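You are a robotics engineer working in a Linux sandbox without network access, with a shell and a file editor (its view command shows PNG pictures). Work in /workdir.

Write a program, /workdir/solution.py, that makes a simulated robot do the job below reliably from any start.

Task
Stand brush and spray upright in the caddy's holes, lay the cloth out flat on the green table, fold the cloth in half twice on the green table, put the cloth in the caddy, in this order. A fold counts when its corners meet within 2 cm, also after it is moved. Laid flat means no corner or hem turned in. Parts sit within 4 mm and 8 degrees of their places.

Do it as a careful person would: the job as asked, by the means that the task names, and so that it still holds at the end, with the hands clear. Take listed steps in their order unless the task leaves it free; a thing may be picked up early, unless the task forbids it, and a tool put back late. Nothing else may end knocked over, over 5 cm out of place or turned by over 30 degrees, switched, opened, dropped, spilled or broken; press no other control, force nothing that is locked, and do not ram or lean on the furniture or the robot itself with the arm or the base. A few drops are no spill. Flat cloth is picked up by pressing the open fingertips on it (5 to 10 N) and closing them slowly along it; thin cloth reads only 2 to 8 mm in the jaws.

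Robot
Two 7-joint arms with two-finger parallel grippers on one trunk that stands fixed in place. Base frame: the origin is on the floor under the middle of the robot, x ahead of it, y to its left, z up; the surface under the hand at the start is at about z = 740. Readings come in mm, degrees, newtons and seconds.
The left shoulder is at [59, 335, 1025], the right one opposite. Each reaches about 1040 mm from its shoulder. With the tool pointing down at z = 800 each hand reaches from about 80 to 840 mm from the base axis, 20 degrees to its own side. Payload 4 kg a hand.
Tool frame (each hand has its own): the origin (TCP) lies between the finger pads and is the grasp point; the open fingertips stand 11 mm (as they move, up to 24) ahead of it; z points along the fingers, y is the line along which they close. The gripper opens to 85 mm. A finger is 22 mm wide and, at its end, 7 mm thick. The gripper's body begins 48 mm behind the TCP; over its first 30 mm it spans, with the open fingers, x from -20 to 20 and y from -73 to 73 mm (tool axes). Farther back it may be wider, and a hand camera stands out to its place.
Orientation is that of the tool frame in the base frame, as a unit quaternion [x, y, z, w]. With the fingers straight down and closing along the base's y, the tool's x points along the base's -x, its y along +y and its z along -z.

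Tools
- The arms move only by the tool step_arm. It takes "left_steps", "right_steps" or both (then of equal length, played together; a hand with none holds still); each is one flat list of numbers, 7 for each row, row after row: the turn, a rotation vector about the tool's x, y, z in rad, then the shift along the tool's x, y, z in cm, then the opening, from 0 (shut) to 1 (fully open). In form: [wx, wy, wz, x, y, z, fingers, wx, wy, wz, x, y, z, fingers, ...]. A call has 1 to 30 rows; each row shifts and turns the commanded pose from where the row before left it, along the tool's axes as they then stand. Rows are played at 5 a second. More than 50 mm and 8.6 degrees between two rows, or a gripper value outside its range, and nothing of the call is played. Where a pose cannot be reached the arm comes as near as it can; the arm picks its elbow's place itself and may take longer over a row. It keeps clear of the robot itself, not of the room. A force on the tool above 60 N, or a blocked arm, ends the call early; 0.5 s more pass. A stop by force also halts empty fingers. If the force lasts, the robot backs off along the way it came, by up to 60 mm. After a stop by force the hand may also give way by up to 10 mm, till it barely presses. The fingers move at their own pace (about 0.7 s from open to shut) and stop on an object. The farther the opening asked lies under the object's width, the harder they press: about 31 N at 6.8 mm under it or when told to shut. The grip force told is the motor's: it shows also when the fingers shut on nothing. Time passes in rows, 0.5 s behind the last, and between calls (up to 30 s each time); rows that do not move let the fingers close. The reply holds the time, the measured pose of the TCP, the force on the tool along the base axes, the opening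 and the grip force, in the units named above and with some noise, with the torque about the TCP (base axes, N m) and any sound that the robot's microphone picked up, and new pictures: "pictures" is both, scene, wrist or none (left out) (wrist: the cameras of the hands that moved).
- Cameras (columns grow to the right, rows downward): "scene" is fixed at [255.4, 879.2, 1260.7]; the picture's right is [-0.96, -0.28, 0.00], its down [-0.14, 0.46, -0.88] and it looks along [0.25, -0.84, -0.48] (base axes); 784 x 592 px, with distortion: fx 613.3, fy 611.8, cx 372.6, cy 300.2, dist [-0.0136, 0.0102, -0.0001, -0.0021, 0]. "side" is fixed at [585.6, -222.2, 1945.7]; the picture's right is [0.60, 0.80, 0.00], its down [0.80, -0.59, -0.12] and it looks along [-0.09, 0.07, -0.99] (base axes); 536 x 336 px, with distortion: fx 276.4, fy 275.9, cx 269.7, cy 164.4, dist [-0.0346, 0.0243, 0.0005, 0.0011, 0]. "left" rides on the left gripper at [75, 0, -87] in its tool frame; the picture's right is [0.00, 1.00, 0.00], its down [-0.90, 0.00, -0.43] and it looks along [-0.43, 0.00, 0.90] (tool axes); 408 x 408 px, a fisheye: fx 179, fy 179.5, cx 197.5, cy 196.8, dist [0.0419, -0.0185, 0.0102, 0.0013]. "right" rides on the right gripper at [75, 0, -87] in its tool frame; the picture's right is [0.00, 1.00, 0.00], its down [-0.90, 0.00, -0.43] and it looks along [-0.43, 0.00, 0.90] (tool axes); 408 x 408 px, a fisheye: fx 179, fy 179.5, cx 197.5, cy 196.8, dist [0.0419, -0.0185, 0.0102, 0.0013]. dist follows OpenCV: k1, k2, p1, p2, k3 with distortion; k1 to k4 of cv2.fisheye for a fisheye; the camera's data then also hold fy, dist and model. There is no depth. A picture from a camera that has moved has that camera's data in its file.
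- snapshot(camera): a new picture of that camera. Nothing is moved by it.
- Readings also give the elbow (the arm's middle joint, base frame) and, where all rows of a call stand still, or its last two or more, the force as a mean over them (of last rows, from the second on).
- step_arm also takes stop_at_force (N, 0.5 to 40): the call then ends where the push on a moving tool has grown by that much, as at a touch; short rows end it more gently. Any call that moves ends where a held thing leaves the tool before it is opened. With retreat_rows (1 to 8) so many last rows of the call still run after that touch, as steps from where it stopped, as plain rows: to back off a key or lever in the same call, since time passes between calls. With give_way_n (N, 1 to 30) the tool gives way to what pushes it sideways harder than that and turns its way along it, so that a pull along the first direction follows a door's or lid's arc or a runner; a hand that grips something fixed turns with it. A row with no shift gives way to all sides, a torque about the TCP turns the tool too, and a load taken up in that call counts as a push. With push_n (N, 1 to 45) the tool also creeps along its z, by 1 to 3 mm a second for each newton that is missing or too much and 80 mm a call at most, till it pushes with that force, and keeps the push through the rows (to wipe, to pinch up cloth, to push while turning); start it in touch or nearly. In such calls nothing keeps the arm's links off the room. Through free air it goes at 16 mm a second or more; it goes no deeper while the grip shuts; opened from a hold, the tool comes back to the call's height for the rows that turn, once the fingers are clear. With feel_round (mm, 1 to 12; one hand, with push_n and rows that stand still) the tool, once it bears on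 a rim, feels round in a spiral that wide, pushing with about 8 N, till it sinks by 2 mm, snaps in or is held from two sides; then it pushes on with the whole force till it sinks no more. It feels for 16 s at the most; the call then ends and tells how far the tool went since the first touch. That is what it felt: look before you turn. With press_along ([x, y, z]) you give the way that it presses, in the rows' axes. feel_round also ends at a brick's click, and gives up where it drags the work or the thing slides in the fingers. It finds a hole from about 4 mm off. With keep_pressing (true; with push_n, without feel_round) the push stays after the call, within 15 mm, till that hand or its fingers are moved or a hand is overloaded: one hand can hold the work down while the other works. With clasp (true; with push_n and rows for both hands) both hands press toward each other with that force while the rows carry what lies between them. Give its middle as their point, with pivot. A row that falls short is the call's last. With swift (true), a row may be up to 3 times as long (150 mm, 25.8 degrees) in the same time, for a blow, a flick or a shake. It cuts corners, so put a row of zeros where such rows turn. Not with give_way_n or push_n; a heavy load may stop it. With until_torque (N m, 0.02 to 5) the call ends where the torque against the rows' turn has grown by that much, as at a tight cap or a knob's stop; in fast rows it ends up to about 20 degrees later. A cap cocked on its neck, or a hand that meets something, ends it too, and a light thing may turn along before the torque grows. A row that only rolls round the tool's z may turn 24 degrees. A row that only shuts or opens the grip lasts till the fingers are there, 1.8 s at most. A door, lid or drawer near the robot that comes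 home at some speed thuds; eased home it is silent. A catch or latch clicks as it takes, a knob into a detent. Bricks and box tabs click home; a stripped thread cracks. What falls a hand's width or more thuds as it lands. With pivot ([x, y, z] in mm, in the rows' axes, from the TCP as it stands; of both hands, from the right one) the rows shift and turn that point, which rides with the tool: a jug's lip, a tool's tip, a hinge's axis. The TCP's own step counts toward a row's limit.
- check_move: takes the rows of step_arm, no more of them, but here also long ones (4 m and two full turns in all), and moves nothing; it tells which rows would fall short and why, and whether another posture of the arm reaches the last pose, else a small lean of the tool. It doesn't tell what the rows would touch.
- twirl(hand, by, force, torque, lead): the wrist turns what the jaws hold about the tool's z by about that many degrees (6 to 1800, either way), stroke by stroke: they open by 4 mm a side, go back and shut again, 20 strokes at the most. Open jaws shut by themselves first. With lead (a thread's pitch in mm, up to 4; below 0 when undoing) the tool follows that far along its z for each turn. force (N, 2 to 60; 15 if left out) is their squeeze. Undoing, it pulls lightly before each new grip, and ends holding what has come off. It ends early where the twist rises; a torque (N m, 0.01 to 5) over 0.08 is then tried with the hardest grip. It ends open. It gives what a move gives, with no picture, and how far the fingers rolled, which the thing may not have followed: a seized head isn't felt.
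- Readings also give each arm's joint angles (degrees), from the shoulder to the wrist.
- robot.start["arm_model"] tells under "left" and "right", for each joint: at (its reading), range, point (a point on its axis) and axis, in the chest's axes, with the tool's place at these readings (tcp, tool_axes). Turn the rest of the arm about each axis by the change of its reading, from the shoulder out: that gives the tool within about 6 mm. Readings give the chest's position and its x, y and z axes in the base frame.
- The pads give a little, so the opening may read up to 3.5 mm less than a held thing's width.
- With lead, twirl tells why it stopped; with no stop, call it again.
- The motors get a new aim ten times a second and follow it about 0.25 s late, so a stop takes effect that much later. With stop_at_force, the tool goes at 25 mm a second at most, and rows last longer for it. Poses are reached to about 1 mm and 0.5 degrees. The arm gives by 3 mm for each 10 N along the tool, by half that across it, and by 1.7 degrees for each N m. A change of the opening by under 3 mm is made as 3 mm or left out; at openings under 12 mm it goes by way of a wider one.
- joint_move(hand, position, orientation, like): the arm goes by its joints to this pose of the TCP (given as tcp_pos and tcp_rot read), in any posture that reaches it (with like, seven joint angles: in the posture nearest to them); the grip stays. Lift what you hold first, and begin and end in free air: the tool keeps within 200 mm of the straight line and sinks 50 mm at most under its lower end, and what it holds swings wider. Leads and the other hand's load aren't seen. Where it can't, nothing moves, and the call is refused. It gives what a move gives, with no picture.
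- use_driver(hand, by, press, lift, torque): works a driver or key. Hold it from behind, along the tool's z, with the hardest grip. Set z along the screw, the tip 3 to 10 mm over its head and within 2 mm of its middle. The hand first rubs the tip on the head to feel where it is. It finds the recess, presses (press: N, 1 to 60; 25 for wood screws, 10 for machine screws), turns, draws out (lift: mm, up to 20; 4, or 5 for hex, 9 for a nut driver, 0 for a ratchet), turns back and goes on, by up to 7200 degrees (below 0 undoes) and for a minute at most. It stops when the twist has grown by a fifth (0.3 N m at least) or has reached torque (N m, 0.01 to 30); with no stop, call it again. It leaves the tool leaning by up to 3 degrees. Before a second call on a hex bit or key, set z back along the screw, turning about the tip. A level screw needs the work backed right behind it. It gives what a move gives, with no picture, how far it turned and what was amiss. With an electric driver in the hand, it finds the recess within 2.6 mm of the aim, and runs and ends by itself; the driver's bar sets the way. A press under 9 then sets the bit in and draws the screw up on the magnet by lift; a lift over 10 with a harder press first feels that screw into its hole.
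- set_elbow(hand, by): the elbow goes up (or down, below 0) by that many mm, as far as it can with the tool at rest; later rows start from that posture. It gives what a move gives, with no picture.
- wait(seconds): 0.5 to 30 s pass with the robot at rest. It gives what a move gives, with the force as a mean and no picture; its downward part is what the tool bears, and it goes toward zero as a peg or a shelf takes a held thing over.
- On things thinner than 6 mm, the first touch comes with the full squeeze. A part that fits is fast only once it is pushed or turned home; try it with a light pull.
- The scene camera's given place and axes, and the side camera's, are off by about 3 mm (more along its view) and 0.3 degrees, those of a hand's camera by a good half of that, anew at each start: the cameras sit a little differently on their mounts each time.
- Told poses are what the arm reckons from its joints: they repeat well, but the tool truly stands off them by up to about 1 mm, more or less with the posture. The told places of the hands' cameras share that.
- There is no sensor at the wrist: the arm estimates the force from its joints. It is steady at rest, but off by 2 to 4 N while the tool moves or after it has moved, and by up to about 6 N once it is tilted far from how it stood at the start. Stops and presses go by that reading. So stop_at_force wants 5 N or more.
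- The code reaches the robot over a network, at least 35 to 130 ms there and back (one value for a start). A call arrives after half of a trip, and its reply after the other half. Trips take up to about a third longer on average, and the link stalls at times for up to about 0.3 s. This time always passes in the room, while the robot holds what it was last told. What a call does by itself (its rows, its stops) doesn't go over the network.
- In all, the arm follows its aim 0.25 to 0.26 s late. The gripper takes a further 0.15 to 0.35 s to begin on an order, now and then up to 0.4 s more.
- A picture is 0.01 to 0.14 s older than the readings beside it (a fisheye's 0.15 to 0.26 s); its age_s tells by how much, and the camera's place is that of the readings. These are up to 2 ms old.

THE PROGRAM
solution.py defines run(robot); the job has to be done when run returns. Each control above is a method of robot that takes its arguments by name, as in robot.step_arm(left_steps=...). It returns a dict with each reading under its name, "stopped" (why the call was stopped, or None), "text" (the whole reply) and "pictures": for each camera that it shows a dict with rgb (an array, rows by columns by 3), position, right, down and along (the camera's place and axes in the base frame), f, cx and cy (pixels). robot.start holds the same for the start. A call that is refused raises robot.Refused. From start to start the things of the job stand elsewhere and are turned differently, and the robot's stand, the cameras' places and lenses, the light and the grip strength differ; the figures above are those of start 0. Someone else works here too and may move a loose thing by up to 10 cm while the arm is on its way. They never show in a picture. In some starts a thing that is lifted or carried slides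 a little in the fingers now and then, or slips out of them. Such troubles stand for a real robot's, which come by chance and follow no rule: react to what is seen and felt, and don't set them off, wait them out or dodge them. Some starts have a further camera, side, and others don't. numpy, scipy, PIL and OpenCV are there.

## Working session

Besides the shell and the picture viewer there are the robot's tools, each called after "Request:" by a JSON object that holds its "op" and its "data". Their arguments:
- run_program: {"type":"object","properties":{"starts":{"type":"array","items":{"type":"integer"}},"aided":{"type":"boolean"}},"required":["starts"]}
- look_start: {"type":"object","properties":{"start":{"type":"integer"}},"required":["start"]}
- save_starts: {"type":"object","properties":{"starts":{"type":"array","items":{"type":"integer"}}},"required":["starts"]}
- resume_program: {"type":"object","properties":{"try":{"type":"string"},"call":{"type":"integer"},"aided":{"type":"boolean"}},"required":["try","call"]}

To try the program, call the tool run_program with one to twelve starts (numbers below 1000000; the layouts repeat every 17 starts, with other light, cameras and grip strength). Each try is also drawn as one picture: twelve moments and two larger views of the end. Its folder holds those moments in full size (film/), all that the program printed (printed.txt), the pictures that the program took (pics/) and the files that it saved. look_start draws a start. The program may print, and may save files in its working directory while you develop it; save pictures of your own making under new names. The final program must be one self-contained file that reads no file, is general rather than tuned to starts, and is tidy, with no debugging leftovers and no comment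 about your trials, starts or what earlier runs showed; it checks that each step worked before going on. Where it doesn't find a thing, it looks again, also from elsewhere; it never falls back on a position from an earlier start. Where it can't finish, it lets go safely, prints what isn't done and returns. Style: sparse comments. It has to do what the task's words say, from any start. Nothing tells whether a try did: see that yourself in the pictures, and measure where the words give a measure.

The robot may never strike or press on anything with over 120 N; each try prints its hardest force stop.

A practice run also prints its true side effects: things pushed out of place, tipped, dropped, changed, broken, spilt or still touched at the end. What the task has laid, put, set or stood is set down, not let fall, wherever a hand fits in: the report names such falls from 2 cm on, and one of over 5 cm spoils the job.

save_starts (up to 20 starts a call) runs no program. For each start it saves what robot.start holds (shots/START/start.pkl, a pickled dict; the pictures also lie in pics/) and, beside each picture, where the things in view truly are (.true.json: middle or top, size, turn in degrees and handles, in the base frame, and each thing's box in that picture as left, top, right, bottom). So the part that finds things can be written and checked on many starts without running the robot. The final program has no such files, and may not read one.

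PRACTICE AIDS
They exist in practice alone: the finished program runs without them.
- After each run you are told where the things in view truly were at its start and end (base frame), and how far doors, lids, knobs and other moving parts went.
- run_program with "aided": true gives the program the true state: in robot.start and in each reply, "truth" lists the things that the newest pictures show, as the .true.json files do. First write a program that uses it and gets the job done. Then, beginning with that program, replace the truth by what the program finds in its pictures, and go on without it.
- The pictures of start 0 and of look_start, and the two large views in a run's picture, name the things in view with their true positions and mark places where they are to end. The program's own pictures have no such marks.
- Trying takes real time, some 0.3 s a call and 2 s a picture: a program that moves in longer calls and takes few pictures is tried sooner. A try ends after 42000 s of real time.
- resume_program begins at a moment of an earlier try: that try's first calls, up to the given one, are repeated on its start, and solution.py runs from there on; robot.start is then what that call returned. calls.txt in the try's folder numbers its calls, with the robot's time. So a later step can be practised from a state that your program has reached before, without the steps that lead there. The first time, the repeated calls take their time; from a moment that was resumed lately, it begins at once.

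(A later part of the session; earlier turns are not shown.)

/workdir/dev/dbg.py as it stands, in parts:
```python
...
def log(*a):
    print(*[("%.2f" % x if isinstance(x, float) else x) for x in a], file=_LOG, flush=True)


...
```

Request:
{"op": "run_program", "data": {"starts": [2,4,5,6,7,8,10,13,14,16,19,21], "aided": true}}

```text
start 2: the program ran to its end; ended at 174 s after 74 calls; force stops 0; side effects: none; picture: runs/007_start2/film.png
truly, at the start (base frame, mm): dusting brush middle [691.0, -322.0, 797.0], turned 106.0 degrees; screen spray middle [584.0, -273.0, 796.0], turned -128.0 degrees; cloth middle [497.0, 200.0, 756.0], its own corners [[593.0, 173.0, 742.0], [503.0, 159.0, 741.0], [396.0, 245.0, 741.0], [568.0, 209.0, 741.0]], 18% lying open; green table top [535.0, -40.0, 740.0], turned -90.0 degrees; caddy top [345.0, -330.0, 744.0], turned -90.0 degrees; spam tile middle [500.0, -798.0, 811.0], turned -90.0 degrees; fake review tile middle [425.0, -829.0, 789.0], turned -90.0 degrees; caddy middle [370.0, -330.0, 757.0], turned -90.0 degrees; complaint tile middle [500.0, -860.0, 811.0], turned -90.0 degrees; spam tile middle [425.0, -891.0, 789.0], turned -90.0 degrees
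truly, at the end (base frame, mm): dusting brush middle [691.0, -322.0, 797.0], turned 106.0 degrees; screen spray middle [584.0, -273.0, 796.0], turned -128.0 degrees; cloth middle [543.0, -8.0, 751.0], its own corners [[415.0, 142.0, 758.0], [662.0, 129.0, 741.0], [597.0, -144.0, 741.0], [401.0, -126.0, 741.0]], 58% lying open; green table top [535.0, -40.0, 740.0], turned -90.0 degrees; caddy top [345.0, -330.0, 744.0], turned -90.0 degrees; caddy middle [370.0, -330.0, 757.0], turned -90.0 degrees

start 4: the program ran to its end; ended at 245 s after 111 calls; force stops 0; side effects: none; picture: runs/007_start4/film.png
truly, at the start (base frame, mm): dusting brush middle [684.0, -301.0, 797.0], turned -130.0 degrees; screen spray middle [658.0, -238.0, 796.0], turned 8.0 degrees; cloth middle [482.0, 248.0, 760.0], its own corners [[551.0, 153.0, 741.0], [495.0, 221.0, 741.0], [380.0, 277.0, 741.0], [525.0, 204.0, 772.0]], 19% lying open; green table top [585.0, -40.0, 740.0], turned -90.0 degrees; caddy top [395.0, -330.0, 744.0], turned -90.0 degrees; caddy middle [420.0, -330.0, 757.0], turned -90.0 degrees
truly, at the end (base frame, mm): dusting brush middle [684.0, -301.0, 797.0], turned -130.0 degrees; screen spray middle [658.0, -238.0, 796.0], turned 8.0 degrees; cloth middle [389.0, 4.0, 747.0], its own corners [[371.0, 221.0, 742.0], [481.0, -3.0, 743.0], [355.0, -205.0, 741.0], [479.0, 3.0, 760.0]], 41% lying open; green table top [585.0, -40.0, 740.0], turned -90.0 degrees; caddy top [395.0, -330.0, 744.0], turned -90.0 degrees; caddy middle [420.0, -330.0, 757.0], turned -90.0 degrees

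start 5: the program ran to its end; ended at 225 s after 98 calls; force stops 0; side effects: none; picture: runs/007_start5/film.png
truly, at the start (base frame, mm): dusting brush middle [592.0, -371.0, 797.0], turned -52.0 degrees; screen spray middle [670.0, -396.0, 796.0], turned -154.0 degrees; cloth middle [345.0, 129.0, 759.0], its own corners [[454.0, 98.0, 741.0], [362.0, 95.0, 741.0], [263.0, 104.0, 741.0], [406.0, 128.0, 770.0]], 21% lying open; green table top [535.0, -140.0, 740.0], turned -90.0 degrees; caddy top [345.0, -430.0, 744.0], turned -90.0 degrees; caddy middle [370.0, -430.0, 757.0], turned -90.0 degrees
truly, at the end (base frame, mm): dusting brush middle [592.0, -371.0, 797.0], turned -52.0 degrees; screen spray middle [670.0, -396.0, 796.0], turned -154.0 degrees; cloth middle [558.0, 3.0, 743.0], its own corners [[658.0, -134.0, 748.0], [698.0, 166.0, 746.0], [389.0, 147.0, 747.0], [430.0, -164.0, 741.0]], 89% lying open; green table top [535.0, -140.0, 740.0], turned -90.0 degrees; caddy top [345.0, -430.0, 744.0], turned -90.0 degrees; caddy middle [370.0, -430.0, 757.0], turned -90.0 degrees
truly, parts that move: door lever turns from 0 (shut) to 40 (open) degrees: -0 at the start, -0 to -0 on the way, -0 at the end

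start 6: the program ran to its end; ended at 226 s after 107 calls; force stops 0; side effects: none; picture: runs/007_start6/film.png
truly, at the start (base frame, mm): dusting brush middle [609.0, -377.0, 797.0], turned 64.0 degrees; screen spray middle [476.0, -473.0, 796.0], turned -97.0 degrees; cloth middle [410.0, 244.0, 764.0], its own corners [[509.0, 207.0, 741.0], [426.0, 222.0, 741.0], [315.0, 273.0, 744.0], [485.0, 215.0, 763.0]], 16% lying open; green table top [535.0, -40.0, 740.0], turned -90.0 degrees; caddy top [345.0, -330.0, 744.0], turned -90.0 degrees; caddy middle [370.0, -330.0, 757.0], turned -90.0 degrees
truly, at the end (base frame, mm): dusting brush middle [609.0, -377.0, 797.0], turned 64.0 degrees; screen spray middle [476.0, -473.0, 796.0], turned -97.0 degrees; cloth middle [389.0, 14.0, 747.0], its own corners [[348.0, -207.0, 753.0], [405.0, 21.0, 741.0], [368.0, 224.0, 750.0], [501.0, 19.0, 749.0]], 43% lying open; green table top [535.0, -40.0, 740.0], turned -90.0 degrees; caddy top [345.0, -330.0, 744.0], turned -90.0 degrees; caddy middle [370.0, -330.0, 757.0], turned -90.0 degrees

start 7: the program ran to its end; ended at 198 s after 91 calls; force stops 0; side effects: none; picture: runs/007_start7/film.png
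truly, at the start (base frame, mm): dusting brush middle [721.0, -318.0, 797.0], turned 94.0 degrees; screen spray middle [683.0, -422.0, 796.0], turned 70.0 degrees; cloth middle [488.0, 274.0, 758.0], its own corners [[577.0, 211.0, 741.0], [493.0, 225.0, 741.0], [390.0, 319.0, 741.0], [562.0, 260.0, 741.0]], 18% lying open; green table top [585.0, -40.0, 740.0], turned -90.0 degrees; caddy top [395.0, -330.0, 744.0], turned -90.0 degrees; fake review tile middle [475.0, -829.0, 789.0], turned -90.0 degrees; spam tile middle [550.0, -798.0, 811.0], turned -90.0 degrees; caddy middle [420.0, -330.0, 757.0], turned -90.0 degrees
truly, at the end (base frame, mm): dusting brush middle [721.0, -318.0, 797.0], turned 94.0 degrees; screen spray middle [683.0, -422.0, 796.0], turned 70.0 degrees; cloth middle [386.0, 6.0, 749.0], its own corners [[336.0, 200.0, 741.0], [467.0, 18.0, 741.0], [334.0, -181.0, 741.0], [480.0, 5.0, 747.0]], 33% lying open; green table top [585.0, -40.0, 740.0], turned -90.0 degrees; caddy top [395.0, -330.0, 744.0], turned -90.0 degrees; caddy middle [420.0, -330.0, 757.0], turned -90.0 degrees

start 8: the program ran to its end; ended at 207 s after 103 calls; force stops 0; side effects: none; picture: runs/007_start8/film.png
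truly, at the start (base frame, mm): dusting brush middle [641.0, -310.0, 797.0], turned 104.0 degrees; screen spray middle [573.0, -242.0, 796.0], turned 64.0 degrees; cloth middle [437.0, 295.0, 757.0], its own corners [[518.0, 209.0, 742.0], [454.0, 243.0, 741.0], [328.0, 385.0, 741.0], [485.0, 253.0, 759.0]], 22% lying open; green table top [535.0, -40.0, 740.0], turned -90.0 degrees; caddy top [345.0, -330.0, 744.0], turned -90.0 degrees; spam tile middle [500.0, -798.0, 811.0], turned -90.0 degrees; fake review tile middle [425.0, -829.0, 789.0], turned -90.0 degrees; caddy middle [370.0, -330.0, 757.0], turned -90.0 degrees; complaint tile middle [500.0, -860.0, 811.0], turned -90.0 degrees; spam tile middle [425.0, -891.0, 789.0], turned -90.0 degrees
truly, at the end (base frame, mm): dusting brush middle [641.0, -310.0, 797.0], turned 104.0 degrees; screen spray middle [573.0, -242.0, 796.0], turned 64.0 degrees; cloth middle [507.0, -62.0, 760.0], its own corners [[427.0, -122.0, 741.0], [446.0, -34.0, 741.0], [554.0, 21.0, 741.0], [523.0, -22.0, 742.0]], 19% lying open; green table top [535.0, -40.0, 740.0], turned -90.0 degrees; caddy top [345.0, -330.0, 744.0], turned -90.0 degrees; caddy middle [370.0, -330.0, 757.0], turned -90.0 degrees

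start 10: the program ran to its end; ended at 93 s after 44 calls; force stops 0; side effects: none; picture: runs/007_start10/film.png
truly, at the start (base frame, mm): dusting brush middle [632.0, -329.0, 797.0], turned -90.0 degrees; screen spray middle [585.0, -255.0, 796.0], turned 87.0 degrees; cloth middle [387.0, 200.0, 759.0], its own corners [[480.0, 145.0, 742.0], [399.0, 171.0, 741.0], [281.0, 215.0, 741.0], [454.0, 185.0, 768.0]], 19% lying open; green table top [535.0, -40.0, 740.0], turned -90.0 degrees; caddy top [345.0, -330.0, 744.0], turned -90.0 degrees; spam tile middle [500.0, -798.0, 811.0], turned -90.0 degrees; fake review tile middle [425.0, -829.0, 789.0], turned -90.0 degrees; complaint tile middle [500.0, -860.0, 811.0], turned -90.0 degrees; spam tile middle [425.0, -891.0, 789.0], turned -90.0 degrees; fake review tile middle [500.0, -922.0, 811.0], turned -90.0 degrees; complaint tile middle [425.0, -953.0, 789.0], turned -90.0 degrees; spam tile middle [500.0, -984.0, 811.0], turned -90.0 degrees; caddy middle [370.0, -330.0, 757.0], turned -90.0 degrees; leaflet middle [714.0, -885.0, 873.0], turned -90.0 degrees
truly, at the end (base frame, mm): dusting brush middle [632.0, -329.0, 797.0], turned -90.0 degrees; screen spray middle [585.0, -255.0, 796.0], turned 87.0 degrees; cloth middle [507.0, -6.0, 743.0], its own corners [[669.0, -159.0, 745.0], [358.0, -161.0, 743.0], [357.0, 146.0, 741.0], [611.0, 140.0, 746.0]], 91% lying open; green table top [535.0, -40.0, 740.0], turned -90.0 degrees; caddy top [345.0, -330.0, 744.0], turned -90.0 degrees; caddy middle [370.0, -330.0, 757.0], turned -90.0 degrees

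start 13: the program ran to its end; ended at 149 s after 74 calls; force stops 0; side effects: none; picture: runs/007_start13/film.png
truly, at the start (base frame, mm): dusting brush middle [662.0, -247.0, 797.0], turned 139.0 degrees; screen spray middle [769.0, -431.0, 796.0], turned -50.0 degrees; cloth middle [489.0, 192.0, 760.0], its own corners [[577.0, 162.0, 741.0], [493.0, 193.0, 741.0], [431.0, 148.0, 741.0], [575.0, 160.0, 743.0]], 18% lying open; green table top [585.0, -90.0, 740.0], turned -90.0 degrees; caddy top [395.0, -380.0, 744.0], turned -90.0 degrees; fake review tile middle [475.0, -879.0, 789.0], turned -90.0 degrees; spam tile middle [550.0, -848.0, 811.0], turned -90.0 degrees; complaint tile middle [550.0, -910.0, 811.0], turned -90.0 degrees; spam tile middle [475.0, -941.0, 789.0], turned -90.0 degrees; fake review tile middle [550.0, -972.0, 811.0], turned -90.0 degrees; complaint tile middle [475.0, -1003.0, 789.0], turned -90.0 degrees; caddy middle [420.0, -380.0, 757.0], turned -90.0 degrees; spam tile middle [550.0, -1034.0, 811.0], turned -90.0 degrees
truly, at the end (base frame, mm): dusting brush middle [662.0, -247.0, 797.0], turned 139.0 degrees; screen spray middle [769.0, -431.0, 796.0], turned -50.0 degrees; cloth middle [558.0, -5.0, 744.0], its own corners [[696.0, 158.0, 757.0], [395.0, 128.0, 745.0], [432.0, -37.0, 743.0], [719.0, -144.0, 745.0]], 80% lying open; green table top [585.0, -90.0, 740.0], turned -90.0 degrees; caddy top [395.0, -380.0, 744.0], turned -90.0 degrees; caddy middle [420.0, -380.0, 757.0], turned -90.0 degrees

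start 14: the program ran to its end; ended at 86 s after 39 calls; force stops 0; side effects: sc cloth is still touched; picture: runs/007_start14/film.png
truly, at the start (base frame, mm): dusting brush middle [618.0, -302.0, 797.0], turned -117.0 degrees; screen spray middle [629.0, -483.0, 796.0], turned 160.0 degrees; cloth middle [357.0, 169.0, 758.0], its own corners [[446.0, 123.0, 741.0], [355.0, 143.0, 741.0], [292.0, 143.0, 749.0], [425.0, 87.0, 741.0]], 21% lying open; green table top [535.0, -90.0, 740.0], turned -90.0 degrees; caddy top [345.0, -380.0, 744.0], turned -90.0 degrees; caddy middle [370.0, -380.0, 757.0], turned -90.0 degrees; fake review tile middle [425.0, -879.0, 789.0], turned -90.0 degrees; spam tile middle [500.0, -848.0, 811.0], turned -90.0 degrees
truly, at the end (base frame, mm): dusting brush middle [618.0, -302.0, 797.0], turned -117.0 degrees; screen spray middle [629.0, -483.0, 796.0], turned 160.0 degrees; cloth middle [138.0, 41.0, 969.0], its own corners [[142.0, -3.0, 778.0], [167.0, -19.0, 957.0], [199.0, 90.0, 1113.0], [138.0, 25.0, 842.0]], 10% lying open; green table top [535.0, -90.0, 740.0], turned -90.0 degrees; caddy top [345.0, -380.0, 744.0], turned -90.0 degrees; caddy middle [370.0, -380.0, 757.0], turned -90.0 degrees

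start 16: the program ran to its end; ended at 147 s after 66 calls; force stops 0; side effects: none; picture: runs/007_start16/film.png
truly, at the start (base frame, mm): dusting brush middle [644.0, -338.0, 797.0], turned 18.0 degrees; screen spray middle [710.0, -269.0, 796.0], turned -138.0 degrees; cloth middle [408.0, 136.0, 763.0], its own corners [[513.0, 99.0, 741.0], [435.0, 92.0, 742.0], [324.0, 124.0, 745.0], [481.0, 103.0, 762.0]], 19% lying open; green table top [585.0, -90.0, 740.0], turned -90.0 degrees; caddy top [395.0, -380.0, 744.0], turned -90.0 degrees; caddy middle [420.0, -380.0, 757.0], turned -90.0 degrees
truly, at the end (base frame, mm): dusting brush middle [644.0, -338.0, 797.0], turned 18.0 degrees; screen spray middle [710.0, -269.0, 796.0], turned -138.0 degrees; cloth middle [462.0, -82.0, 752.0], its own corners [[463.0, -145.0, 752.0], [378.0, -139.0, 741.0], [392.0, -86.0, 766.0], [417.0, -123.0, 788.0]], 21% lying open; green table top [585.0, -90.0, 740.0], turned -90.0 degrees; caddy top [395.0, -380.0, 744.0], turned -90.0 degrees; caddy middle [420.0, -380.0, 757.0], turned -90.0 degrees

start 19: the program ran to its end; ended at 139 s after 76 calls; force stops 0; side effects: none; picture: runs/007_start19/film.png
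truly, at the start (base frame, mm): dusting brush middle [691.0, -322.0, 797.0], turned 106.0 degrees; screen spray middle [584.0, -273.0, 796.0], turned -128.0 degrees; cloth middle [497.0, 200.0, 756.0], its own corners [[593.0, 173.0, 742.0], [503.0, 159.0, 741.0], [396.0, 245.0, 741.0], [568.0, 209.0, 741.0]], 18% lying open; green table top [535.0, -40.0, 740.0], turned -90.0 degrees; caddy top [345.0, -330.0, 744.0], turned -90.0 degrees; spam tile middle [500.0, -798.0, 811.0], turned -90.0 degrees; fake review tile middle [425.0, -829.0, 789.0], turned -90.0 degrees; complaint tile middle [500.0, -860.0, 811.0], turned -90.0 degrees; spam tile middle [425.0, -891.0, 789.0], turned -90.0 degrees; fake review tile middle [500.0, -922.0, 811.0], turned -90.0 degrees; complaint tile middle [425.0, -953.0, 789.0], turned -90.0 degrees; spam tile middle [500.0, -984.0, 811.0], turned -90.0 degrees; leaflet middle [714.0, -885.0, 873.0], turned -90.0 degrees; caddy middle [370.0, -330.0, 757.0], turned -90.0 degrees
truly, at the end (base frame, mm): dusting brush middle [691.0, -322.0, 797.0], turned 106.0 degrees; screen spray middle [584.0, -273.0, 796.0], turned -128.0 degrees; cloth middle [479.0, -39.0, 758.0], its own corners [[444.0, -30.0, 744.0], [518.0, -34.0, 741.0], [568.0, -76.0, 745.0], [407.0, -157.0, 743.0]], 24% lying open; green table top [535.0, -40.0, 740.0], turned -90.0 degrees; caddy top [345.0, -330.0, 744.0], turned -90.0 degrees; caddy middle [370.0, -330.0, 757.0], turned -90.0 degrees

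start 21: the program ran to its end; ended at 204 s after 81 calls; force stops 0; side effects: none; picture: runs/007_start21/film.png
truly, at the start (base frame, mm): dusting brush middle [684.0, -301.0, 797.0], turned -130.0 degrees; screen spray middle [658.0, -238.0, 796.0], turned 8.0 degrees; cloth middle [482.0, 248.0, 760.0], its own corners [[551.0, 153.0, 741.0], [495.0, 221.0, 741.0], [380.0, 277.0, 741.0], [525.0, 204.0, 772.0]], 19% lying open; green table top [585.0, -40.0, 740.0], turned -90.0 degrees; caddy top [395.0, -330.0, 744.0], turned -90.0 degrees; spam tile middle [550.0, -798.0, 811.0], turned -90.0 degrees; fake review tile middle [475.0, -829.0, 789.0], turned -90.0 degrees; complaint tile middle [550.0, -860.0, 811.0], turned -90.0 degrees; spam tile middle [475.0, -891.0, 789.0], turned -90.0 degrees; fake review tile middle [550.0, -922.0, 811.0], turned -90.0 degrees; complaint tile middle [475.0, -953.0, 789.0], turned -90.0 degrees; spam tile middle [550.0, -984.0, 811.0], turned -90.0 degrees; caddy middle [420.0, -330.0, 757.0], turned -90.0 degrees
truly, at the end (base frame, mm): dusting brush middle [684.0, -301.0, 797.0], turned -130.0 degrees; screen spray middle [658.0, -238.0, 796.0], turned 8.0 degrees; cloth middle [549.0, -3.0, 747.0], its own corners [[443.0, -158.0, 741.0], [684.0, -150.0, 741.0], [698.0, 146.0, 754.0], [394.0, 142.0, 755.0]], 79% lying open; green table top [585.0, -40.0, 740.0], turned -90.0 degrees; caddy top [395.0, -330.0, 744.0], turned -90.0 degrees; caddy middle [420.0, -330.0, 757.0], turned -90.0 degrees
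```

```bash
cd /workdir; cat > brief.py <<'E'
import sys,re,glob
for f in sorted(glob.glob(f'/workdir/runs/{sys.argv[1]}_start*/log.txt'),key=lambda f:int(f.split('start')[1].split('/')[0])):
    k=f.split('start')[1].split('/')[0]
    if len(sys.argv)>2 and k not in sys.argv[2:]: continue
    out=[]; prev=''
    for l in open(f):
        l=l.rstrip()
        if l.startswith('=='):
            p=l.split(); out.append(f"\n  {p[1]}{p[2]}@{p[3][5:]}")
        elif l.startswith('  #'):
            if 'push_n' in prev or 'hang' in prev: out.append('w'+'/'.join(re.findall(r' w([\d.]+) g',l)))
            m=re.search(r'j\[[^\]]*\] ([a-zA-Z].*)$',l)
            if m: out.append('!'+l.split()[0]+' '+m.group(1)[:110])
        elif l.startswith('     area'): out.append('a'+l.split()[1])
        elif l.startswith('   tips'): out.append('tips%d'%l.count('['))
        else: out.append(l.strip()[:110])
        prev=l
    print('##',k,' '.join(out))
E
python3 brief.py 007
```

```text
## 2 flat? area 0.177 stray 23.0 [177.7 103.6 187.9  67.8] 
  01first@2 a0.177 w4.2 tips2 
  02hang@10 w2.3 tips1 
  03hang@17 w85.1 tips1 
  04hang@21 w85.1 tips1 
  05hang@25 w2.7 flat? area 0.214 stray 17.9 [114.1 129.1 184.7 107.9] 
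  06first@29 a0.214 w7.2 tips4 
  07hang@37 w1.9 tips1 
  08hang@44 w2.7 tent span 344 got 363 
  09spread@51 a0.453 w1.9 !#56 stopped in row 4 (right hand): the force on the tool changed by as much as was asked; the commanded pose now l hem span 248 flat? area 0.928 stray 16.7 [304.5 268.  270.2 308.7] 
  10spread@60 a0.928 w2.3/0.0 w2.7 !#68 right hand out of reach, approached as far as the arm can: row 9 (row 9: joint 6, 7 at its end (1 is at the sh !#69 right hand out of reach, approached as far as the arm can: row 3 (row 3: joint 6, 7 at its end (1 is at the sh hem span 237 !#70 right hand out of reach, approached as far as the arm can: row 1 (row 1: joint 6, 7 at its end (1 is at the sh !#73 right hand out of reach, approached as far as the arm can: row 6 (row 6: joint 6, 7 at its end (1 is at the sh flat? area 0.625 stray 41.9 [266.7 207.6 279.1 269.5] 
  11last@74 a0.625 TROUBLE the cloth does not lie flat end real 1890.58
## 4 flat? area 0.203 stray 38.4 [178.6  69.7 219.8  80.9] 
  01first@2 a0.203 w8.0 tips1 
  02hang@11 w2.0 tent span 296 got 315 
  03spread@18 a0.406 w2.0 hem span 280 flat? area 0.822 stray 28.7 [260.2 273.6 322.1 206.6] 
  04first@27 a0.822 w2.4 tips1 
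  05hang@35 w2.4 tent span 369 got 389 
  06tent@42 a0.457 tips1 
  07hang@47 w3.6 tent span 343 got 363 
  08tent@54 a0.411 tips1 
  09hang@59 w2.8 tent span 350 got 370 
  10tent@66 a0.428 flat? area 0.455 stray 108.6 [407.1  44.  404.9  44.1] 
  11first@69 a0.455 w2.8 tips1 
  12hang@77 w2.4 tent span 358 got 378 
  13tent@84 a0.400 tips1 
  14hang@89 w2.8 tent span 316 got 336 
  15tent@96 a0.365 tips1 
  16hang@101 w2.4 tent span 329 got 348 
  17tent@108 a0.420 flat? area 0.444 stray 108.1 [398.7  37.4 407.9  26.4] 
  18last@111 a0.444 TROUBLE the cloth does not lie flat end real 2860.09
## 5 flat? area 0.225 stray 23.8 [112.9 191.7  63.1 200.4] 
  01first@2 a0.225 w2.4 tips1 
  02hang@11 w85.2 tips1 
  03hang@15 w1.5 tips1 
  04hang@22 w2.4 tips1 
  05hang@29 w85.2 tips1 
  06hang@33 w85.2 tips1 
  07hang@37 w2.4 flat? area 0.220 stray 27.9 [172.3  75.2 185.2 115.1] 
  08first@43 a0.220 w3.2 tips2 
  09hang@51 w1.5 tips1 
  10hang@58 w1.5 tent span 335 got 354 
  11spread@65 a0.665 w2.4 hem span 280 flat? area 0.988 stray 15.7 [316.6 309.2 288.3 294.6] 
  12first@74 a0.988 w2.4 tips1 
  13hang@82 w2.0 tent span 364 got 381 
  14spread@89 a0.577 w2.0 hem span 280 flat? area 0.996 stray 8.4 [315.5 258.8 309.3 309.7] 
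  15last@98 a0.996 TROUBLE the cloth does not lie flat end real 2690.23
## 6 flat? area 0.174 stray 33.6 [179.2  64.5 151.8 102.3] 
  01first@2 a0.174 w6.4 tips1 
  02hang@11 w85.1 tips1 
  03hang@15 w85.1 tips1 
  04hang@19 w4.4 flat? area 0.174 stray 26.9 [151.8 100.5 129.1  64.3] 
  05first@23 a0.174 w9.9 tips1 
  06hang@31 w1.5 tent span 317 got 334 
  07tent@38 a0.556 tips1 
  08hang@43 w2.0 tent span 342 got 361 
  09tent@50 a0.499 tips1 
  10hang@55 w1.5 tent span 330 got 350 
  11tent@62 a0.499 flat? area 0.538 stray 74.2 [395.9  35.2 340.7 146.1] 
  12first@65 a0.538 w2.4 tips1 
  13hang@73 w3.3 tent span 360 got 380 
  14tent@80 a0.499 tips1 
  15hang@85 w2.9 tent span 326 got 346 
  16tent@92 a0.470 tips1 
  17hang@97 w2.9 tent span 339 got 358 
  18tent@104 a0.472 flat? area 0.453 stray 145.5 [432.7   0.  435.6   8.6] 
  19last@107 a0.453 TROUBLE the cloth does not lie flat end real 2574.69
## 7 flat? area 0.194 stray 27.7 [171.7  97.5 208.7  76.2] 
  01first@2 a0.194 w2.9 tips1 
  02hang@10 w1.6 tent span 331 got 350 
  03spread@17 a0.426 w1.9 !#22 stopped in row 4 (left hand): the force on the tool changed by as much as was asked; the commanded pose now li hem span 245 flat? area 0.518 stray 36.9 [ 89.1 334.4 265.2 312.6] 
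  04first@26 a0.518 w2.9 tips1 
  05hang@34 w1.9 !#37 stopped in row 5 (right hand): the force on the tool changed by as much as was asked; the commanded pose now l tent span 370 got 379 
  06spread@41 a0.419 w1.6 !#46 stopped in row 7 (left hand): the held thing left the tool; the commanded pose is now the measured one flat? area 0.373 stray 42.2 [288.9 134.  306.3  52.2] 
  07first@49 a0.373 w3.5 tips1 
  08hang@57 w1.9 tent span 320 got 338 
  09tent@64 a0.397 tips1 
  10hang@69 w1.9 tent span 323 got 341 
  11tent@76 a0.398 tips1 
  12hang@81 w2.4 !#84 stopped in row 4 (left hand): the force on the tool changed by as much as was asked; the commanded pose now li tent span 315 got 309 
  13tent@88 a0.423 flat? area 0.354 stray 113.5 [362.1  21.9 351.5  76.9] 
  14last@91 a0.354 TROUBLE the cloth does not lie flat end real 2255.26
## 8 flat? area 0.233 stray 42.7 [183.5 134.  240.7  84.5] 
  01first@4 a0.233 w1.7 tips1 
  02hang@12 w2.0 tent span 358 got 379 
  03tent@19 a0.486 tips1 
  04hang@24 w6.4 tent span 343 got 363 
  05tent@31 a0.660 tips1 
  06hang@36 w1.7 !#40 stopped in row 4 (left hand): the held thing left the tool; the commanded pose is now the measured one flat? area 0.234 stray 27.0 [186.9 109.8  94.7 167.7] 
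  07first@42 a0.234 w3.2 tips1 
  08hang@50 w1.7 tips2 
  09hang@57 w3.2 tips1 
  10hang@64 w85.3 tips1 
  11hang@68 w85.3 tips2 
  12hang@72 w3.5 flat? area 0.202 stray 28.1 [126.8  80.9 143.  140.2] 
  13first@76 a0.202 w5.2 tips1 
  14hang@84 w8.1 tips1 
  15hang@91 w85.3 tips1 
  16hang@95 w85.3 tips1 
  17hang@99 w2.3 flat? area 0.204 stray 35.9 [211.    8.1 219.7  91.7] 
  18last@103 a0.204 TROUBLE the cloth does not lie flat end real 2505.75
## 10 flat? area 0.196 stray 28.0 [184.3  66.1 166.4 118.1] 
  01first@2 a0.196 w8.1 !#6 stopped in row 4 (left hand): the held thing left the tool; the commanded pose is now the measured one flat? area 0.198 stray 28.4 [195.8  83.  180.1 107.6] 
  02first@11 a0.198 w2.7 tips1 
  03hang@19 w2.4 tent span 317 got 337 
  04spread@26 a0.407 w2.4 !#31 stopped in row 6 (right hand): the force on the tool changed by as much as was asked; the commanded pose now l hem span 256 flat? area 0.991 stray 13.4 [303.2 289.7 307.9 287.4] 
  05spread@35 a0.991 w2.7/2.1 !#40 stopped in row 5 (left hand): the force on the tool changed by as much as was asked; the commanded pose now li hem span 255 flat? area 0.994 stray 38.2 [300.9 306.  303.5 262.2] 
  06last@44 a0.994 TROUBLE the cloth does not lie flat end real 963.51
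## 13 flat? area 0.193 stray 38.5 [187.7  51.8 181.2  76.7] 
  01first@2 a0.193 w6.0 
  02hang@8 w85.2 
  03hang@10 w85.2 
  04hang@12 w5.6 flat? area 0.154 stray 37.6 [154.8  90.8 156.1  11.8] 
  05first@16 a0.154 w7.2 tips1 
  06hang@24 w2.4 tips1 
  07hang@31 w85.2 tips1 
  08hang@35 w85.2 tips1 
  09hang@39 w2.4 flat? area 0.230 stray 28.2 [170.3 110.  190.2  71.4] 
  10first@43 a0.230 w3.6 tips2 
  11hang@51 w2.0 tips1 
  12hang@58 w2.0 tent span 311 got 330 
  13spread@65 a0.615 w2.4 !#70 stopped in row 5 (left hand): the force on the tool changed by as much as was asked; the commanded pose now li hem span 272 flat? area 0.886 stray 10.7 [235.1 309.9 305.4 306.7] 
  14last@74 a0.886 TROUBLE the cloth does not lie flat end real 1781.41
## 14 flat? area 0.224 stray 40.6 [225.8  52.6 189.9  75.5] 
  01first@2 a0.224 w9.5 tips1 
  02hang@10 w1.7 tips1 
  03hang@17 w2.0 tent span 314 got 333 
  04spread@24 a0.590 w0.0 w2.5 !#33 stopped in row 5 (right hand): the force on the tool changed by as much as was asked; the commanded pose now l hem span 256 TROUBLE the cloth is not to be seen end real 1039.32
## 16 flat? area 0.200 stray 33.5 [202.2  68.9 180.5  85.6] 
  01first@2 a0.200 w2.5 tips1 
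  02hang@11 w1.4 tent span 299 got 314 
  03spread@18 a0.362 w1.4 !#23 stopped in row 6 (right hand): the force on the tool changed by as much as was asked; the commanded pose now l hem span 264 flat? area 0.915 stray 20.0 [310.  241.  304.8 309.5] 
  04spread@27 a0.915 w2.5/2.2 !#31 right hand out of reach, approached as far as the arm can: row 9 (row 9: joint 6, 7 at its end (1 is at the sh !#32 right hand out of reach, approached as far as the arm can: row 3 (row 3: joint 6, 7 at its end (1 is at the sh hem span 239 !#33 right hand out of reach, approached as far as the arm can: row 1 (row 1: joint 6, 7 at its end (1 is at the sh !#36 right hand out of reach, approached as far as the arm can: row 6 (row 6: joint 6, 7 at its end (1 is at the sh flat? area 0.525 stray 52.6 [239.1 178.8 306.4 225.1] 
  05spread@37 a0.525 w2.2/2.5 !#42 stopped in row 6 (left hand): the force on the tool changed by as much as was asked; the commanded pose now li hem span 259 flat? area 1.034 stray 7.9 [314.1 305.2 306.3 310.6] 
  06flat@46 a1.034 
  07fold1@46 a1.034 w1.4/2.5 
  08held@52 
  09folded1@55 a0.475 FOLD1 variant 0 tilt 28 left [[-21.0, -3.0], [-48.0, 10.0]] right [[-86.0, 16.0], [3.0, 0.0]] 
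  10fold2@55 a0.475 w2.5 
  11lifted@61 
  12folded2@66 a0.226 FOLD2 variant 1 end real 1511.98
## 19 flat? area 0.179 stray 23.6 [180.5 100.6 189.   67.7] 
  01first@2 a0.179 w2.9 tips1 
  02hang@10 w85.1 tips1 
  03hang@14 w85.1 tips1 
  04hang@18 w2.9 flat? area 0.191 stray 28.7 [118.5 102.9 139.6 105.9] 
  05first@22 a0.191 w1.5 tips2 
  06hang@30 w2.5 tent span 297 got 316 
  07tent@37 a0.609 tips1 
  08hang@42 w85.1 tips1 
  09hang@46 w85.1 tips1 
  10hang@50 w2.5 flat? area 0.230 stray 30.2 [124.1  51.4 199.6 171. ] 
  11first@54 a0.230 w2.1 tips1 
  12hang@62 w85.1 tips1 
  13hang@66 w85.1 tips1 
  14hang@70 w2.1 
  15last@76 a0.261 TROUBLE the cloth does not lie flat end real 1382.43
## 21 flat? area 0.204 stray 37.0 [180.1  67.9 216.5  83.2] 
  01first@2 a0.204 w4.8 tips1 
  02hang@10 w1.9 tips1 
  03hang@17 w2.4 tent span 331 got 351 
  04spread@24 a0.504 w1.9 !#29 stopped in row 6 (left hand): the force on the tool changed by as much as was asked; the commanded pose now li hem span 266 flat? area 1.010 stray 23.6 [320.8 313.  310.7 283. ] 
  05first@33 a1.010 w1.9 tips1 
  06hang@41 w1.9 tent span 360 got 380 
  07spread@48 a0.661 w2.4 !#53 stopped in row 6 (right hand): the force on the tool changed by as much as was asked; the commanded pose now l hem span 271 flat? area 0.898 stray 22.9 [263.1 241.1 304.4 312.7] 
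  08first@57 a0.898 w1.9 tips1 
  09hang@65 w1.9 tent span 365 got 384 
  10spread@72 a0.561 w2.4 !#77 stopped in row 5 (left hand): the force on the tool changed by as much as was asked; the commanded pose now li hem span 249 flat? area 0.877 stray 49.9 [307.  244.3 297.3 305. ] 
  11last@81 a0.877 TROUBLE the cloth does not lie flat end real 2386.30
```

```bash
cd /workdir && ls && ls dev runs && wc -l dev/*.py && cat dev/base.py dev/motion.py dev/geom.py
```

```text
__pycache__
brief.py
dev
mk.sh
mont.py
pics
runs
shots
show_truth.py
solution.py
start0
dev:
base.py
cloth.py
cloth_v1.py
dbg.py
exp_col.py
geom.py
mock.py
mock6.py
motion.py
offline.py
shape.py
t1.py
t2.py
t3.py
t4.py
t5.py
t6.py

runs:
002_start0
003_start0
003_start1
003_start2
003_start6
004_start10
004_start13
004_start14
004_start16
004_start19
004_start2
004_start21
004_start4
004_start5
004_start6
004_start7
004_start8
005_start10
005_start13
005_start14
005_start16
005_start19
005_start2
005_start21
005_start4
005_start5
005_start6
005_start7
005_start8
006_start21
007_start10
007_start13
007_start14
007_start16
007_start19
007_start2
007_start21
007_start4
007_start5
007_start6
007_start7
007_start8
   84 dev/base.py
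  324 dev/cloth.py
  315 dev/cloth_v1.py
   77 dev/dbg.py
   21 dev/exp_col.py
   69 dev/geom.py
   98 dev/mock.py
   36 dev/mock6.py
   97 dev/motion.py
   11 dev/offline.py
  116 dev/shape.py
   31 dev/t1.py
   36 dev/t2.py
  110 dev/t3.py
   56 dev/t4.py
   40 dev/t5.py
  101 dev/t6.py
 1622 total
import math
import numpy as np
import cv2
from scipy.spatial.transform import Rotation as Rot, Slerp

HANDS = ("left", "right")
UP = np.array([0.0, 0.0, 1.0])
R_DOWN = np.diag([-1.0, 1.0, -1.0])


def vec(*a):
    return np.array(a, float)


def unit(v):
    v = np.asarray(v, float)
    return v / (np.linalg.norm(v) + 1e-12)


def norm(v):
    return float(np.linalg.norm(v))


def rot(axis, deg):
    return Rot.from_rotvec(unit(axis) * math.radians(deg)).as_matrix()


def down(yaw=0.0, pitch=0.0, roll=0.0):
    return rot(UP, yaw) @ R_DOWN @ rot((0, 1, 0), pitch) @ rot((1, 0, 0), roll)


class Cam:
    def __init__(self, pic):
        self.rgb = np.ascontiguousarray(pic["rgb"])
        self.p = np.array(pic["position"], float)
        u, _, vt = np.linalg.svd(np.array([pic["right"], pic["down"], pic["along"]], float))
        self.R = u @ vt
        self.f = np.array([pic["f"], pic.get("fy", pic["f"])], float)
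        self.c = np.array([pic["cx"], pic["cy"]], float)
        self.fish = pic.get("model") == "fisheye"
        self.k = np.zeros(5)
        k = np.ravel(pic.get("dist", []))
        self.k[:len(k)] = k
        self.h, self.w = self.rgb.shape[:2]

    def _bend(self, t):
        k, s = self.k, t * t
        return t * (1 + s * (k[0] + s * (k[1] + s * (k[2] + s * k[3]))))

    def _warp(self, xy):
        k = self.k
        x, y = xy[..., 0], xy[..., 1]
        s = np.minimum(x * x + y * y, 3.0)
        g = 1 + s * (k[0] + s * (k[1] + s * k[4]))
        return np.stack([x * g + 2 * k[2] * x * y + k[3] * (s + 2 * x * x),
                         y * g + k[2] * (s + 2 * y * y) + 2 * k[3] * x * y], -1)

    def project(self, P):
        q = (np.asarray(P, float) - self.p) @ self.R.T
        if self.fish:
            r = np.hypot(q[..., 0], q[..., 1]) + 1e-9
            xy = q[..., :2] * (self._bend(np.minimum(np.arctan2(r, q[..., 2]), 1.6)) / r)[..., None]
        else:
            xy = self._warp(q[..., :2] / np.maximum(q[..., 2:], 1e-3))
        return xy * self.f + self.c

    def rays(self, uv):
        xy = (np.asarray(uv, float) - self.c) / self.f
        if self.fish:
            r = np.hypot(xy[..., 0], xy[..., 1]) + 1e-9
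            grid = np.linspace(0, 1.7, 600)
            t = np.interp(r, self._bend(grid), grid)
            q = np.concatenate([xy * (np.sin(t) / r)[..., None], np.cos(t)[..., None]], -1)
        else:
            g = xy.copy()
            for _ in range(6):
                g += xy - self._warp(g)
            q = np.concatenate([g, np.ones_like(g[..., :1])], -1)
            q /= np.linalg.norm(q, axis=-1, keepdims=True)
        return q @ self.R

    def on_plane(self, uv, z):
        d = self.rays(uv)
        return self.p + d * ((z - self.p[2]) / np.minimum(d[..., 2], -1e-3))[..., None]


SHOULDER = {"left": vec(59, 335), "right": vec(59, -335)}


def pose_rot(a):
    lean = Rot.from_rotvec(np.radians([a[2], a[1], 0.0])).as_matrix()
    return rot(UP, a[0]) @ R_DOWN @ lean


def pose_angles(R, near):
    z = R.T @ -UP
    s = math.hypot(z[0], z[1])
    t = math.degrees(math.atan2(s, z[2])) / max(s, 1e-9)
    pitch, roll = -z[0] * t, z[1] * t
    flat = R @ pose_rot((0, pitch, roll)).T
    yaw = math.degrees(math.atan2(flat[1, 0], flat[0, 0]))
    return vec(near + (yaw - near + 180) % 360 - 180, pitch, roll)


def to(p=None, a=None, w=None):
    return {"p": p, "a": a, "w": w}


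class Arms:
    def __init__(self, robot):
        self.robot = robot
        self.p, self.R, self.a, self.w = {}, {}, {h: vec(0, 0, 0) for h in HANDS}, {}
        self.read(robot.start)
        for h in HANDS:
            self.w[h] = min(85.0, self.width(h))
            az = self.azimuth(h, self.p[h])
            j7 = self.last[h + "_joint angles"][6] * (1 if h == "left" else -1)
            self.a[h] = pose_angles(self.R[h], az + 180 - j7)

    @staticmethod
    def azimuth(h, p):
        d = p[:2] - SHOULDER[h]
        return math.degrees(math.atan2(d[1], d[0]))

    def read(self, r):
        self.last = r
        for h in HANDS:
            self.p[h] = vec(*r[h + "_tcp_pos"])
            self.R[h] = Rot.from_quat(r[h + "_tcp_rot"]).as_matrix()
            self.a[h] = pose_angles(self.R[h], self.a[h][0])
        return r

    def width(self, h):
        return self.last[h + "_width"]

    def force(self, h):
        return vec(*self.last[h + "_force"])

    def look(self, name):
        return Cam(self.robot.snapshot(camera=name)["pictures"][name])

    def move(self, *legs, speed=230.0, **opts):
        """Each leg is a dict of hand -> to(...), with optional 'rows' or 'speed'."""
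        hands = [h for h in HANDS if any(h in leg for leg in legs)]
        at = {h: (self.p[h], self.a[h], self.w[h]) for h in hands}
        path = {h: [] for h in hands}
        for leg in legs:
            goal, n = {}, leg.get("rows", 1)
            for h in hands:
                t = leg.get(h, to())
                p = at[h][0] if t["p"] is None else np.array(t["p"], float)
                a = at[h][1] if t["a"] is None else np.pad(np.ravel(t["a"]).astype(float), (0, 3))[:3]
                goal[h] = (p, a, at[h][2] if t["w"] is None else t["w"])
                n = max(n, math.ceil(norm(p - at[h][0]) / min(47.0, leg.get("speed", speed) / 5)),
                        math.ceil((norm(a[1:] - at[h][1][1:]) ** 2 * 1.2 + (a[0] - at[h][1][0]) ** 2) ** 0.5 / 7.6))
            for h in hands:
                for i in range(1, n + 1):
                    path[h].append(tuple(u + (v - u) * i / n for u, v in zip(at[h], goal[h])))
            at = goal
        total = len(path[hands[0]])
        size = math.ceil(total / math.ceil(total / 30))
        prev = {h: (self.p[h], self.R[h]) for h in hands}
        for k in range(0, total, size):
            steps = {}
            for h in hands:
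                p0, R0 = prev[h]
                rows = []
                for p, a, w in path[h][k:k + size]:
                    R = pose_rot(a)
                    turn, shift = Rot.from_matrix(R0.T @ R).as_rotvec(), R0.T @ (p - p0) / 10
                    rows += [*turn, *shift, min(1.0, max(0.0, w / 85))]
                    p0, R0 = p, R
                prev[h] = (p0, R0)
                steps[h + "_steps"] = [round(float(x), 5) for x in rows]
            r = self.robot.step_arm(**steps, **opts)
            for h in hands:
                _, self.a[h], self.w[h] = path[h][min(total, k + size) - 1]
            self.read(r)
            if r["stopped"]:
                break
        return r


TIP = 24.0


def P(xy, z):
    return vec(xy[0], xy[1], z)


def heading(d):
    return math.degrees(math.atan2(d[1], d[0]))


def toward(deg):
    return vec(math.cos(math.radians(deg)), math.sin(math.radians(deg)))


def wrap(deg):
    return (deg + 180) % 360 - 180


def perp(d):
    return vec(-d[1], d[0])


def other(h):
    return "right" if h == "left" else "left"


def leaned(yaw, lean):
    """Angles of a tool whose fingers point along the horizontal vector lean, by its length in degrees."""
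    t = pose_rot((yaw, 0, 0)).T @ P(lean, 0)
    return vec(yaw, t[0], -t[1])


def in_reach(h, tip, a, slack=0.0):
    z = pose_rot(a)[:, 2]
    d = tip - (310 + TIP) * z - P(SHOULDER[h], 1025)
    L = norm(d)
    if not 265 < L < 715 - slack:
        return False
    rise = math.asin(d[2] / L) - math.acos((L * L + 314 ** 2 - 421 ** 2) / (2 * L * 314))
    return P(unit(d[:2]) * math.cos(rise), math.sin(rise)) @ z > math.cos(math.radians(110))


def tip_to(h, tip, yaw, w=None, lean=(0, 0)):
    """Fingertips to a point; the tool leans outward as far as the reach asks for."""
    out = unit(tip[:2] - SHOULDER[h])
    for deg in range(0, 64, 3):
        a = leaned(yaw, vec(*lean) + out * deg)
        if in_reach(h, tip, a):
            break
    else:
        a = leaned(yaw, vec(*lean))
    return to(tip - TIP * pose_rot(a)[:, 2], a, w)


def yaw_margin(h, xy, yaw):
    return 180 - abs(yaw - Arms.azimuth(h, xy) - 180)


def pick_yaw(h, xy, yaw, step=180, then=None, now=None):
    """Of the equivalent yaws, one that keeps the wrist off its ends, also after a later (place, turn)."""
    def worth(y):
        m = yaw_margin(h, xy, y)
        if then is not None:
            m = min(m, yaw_margin(h, then[0], y + then[1]))
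        return min(m, 30) - (0 if now is None else abs(y - now) / 20) + m / 100
    return max((yaw % step + step * k for k in range(-360 // step, 720 // step)), key=worth)
```

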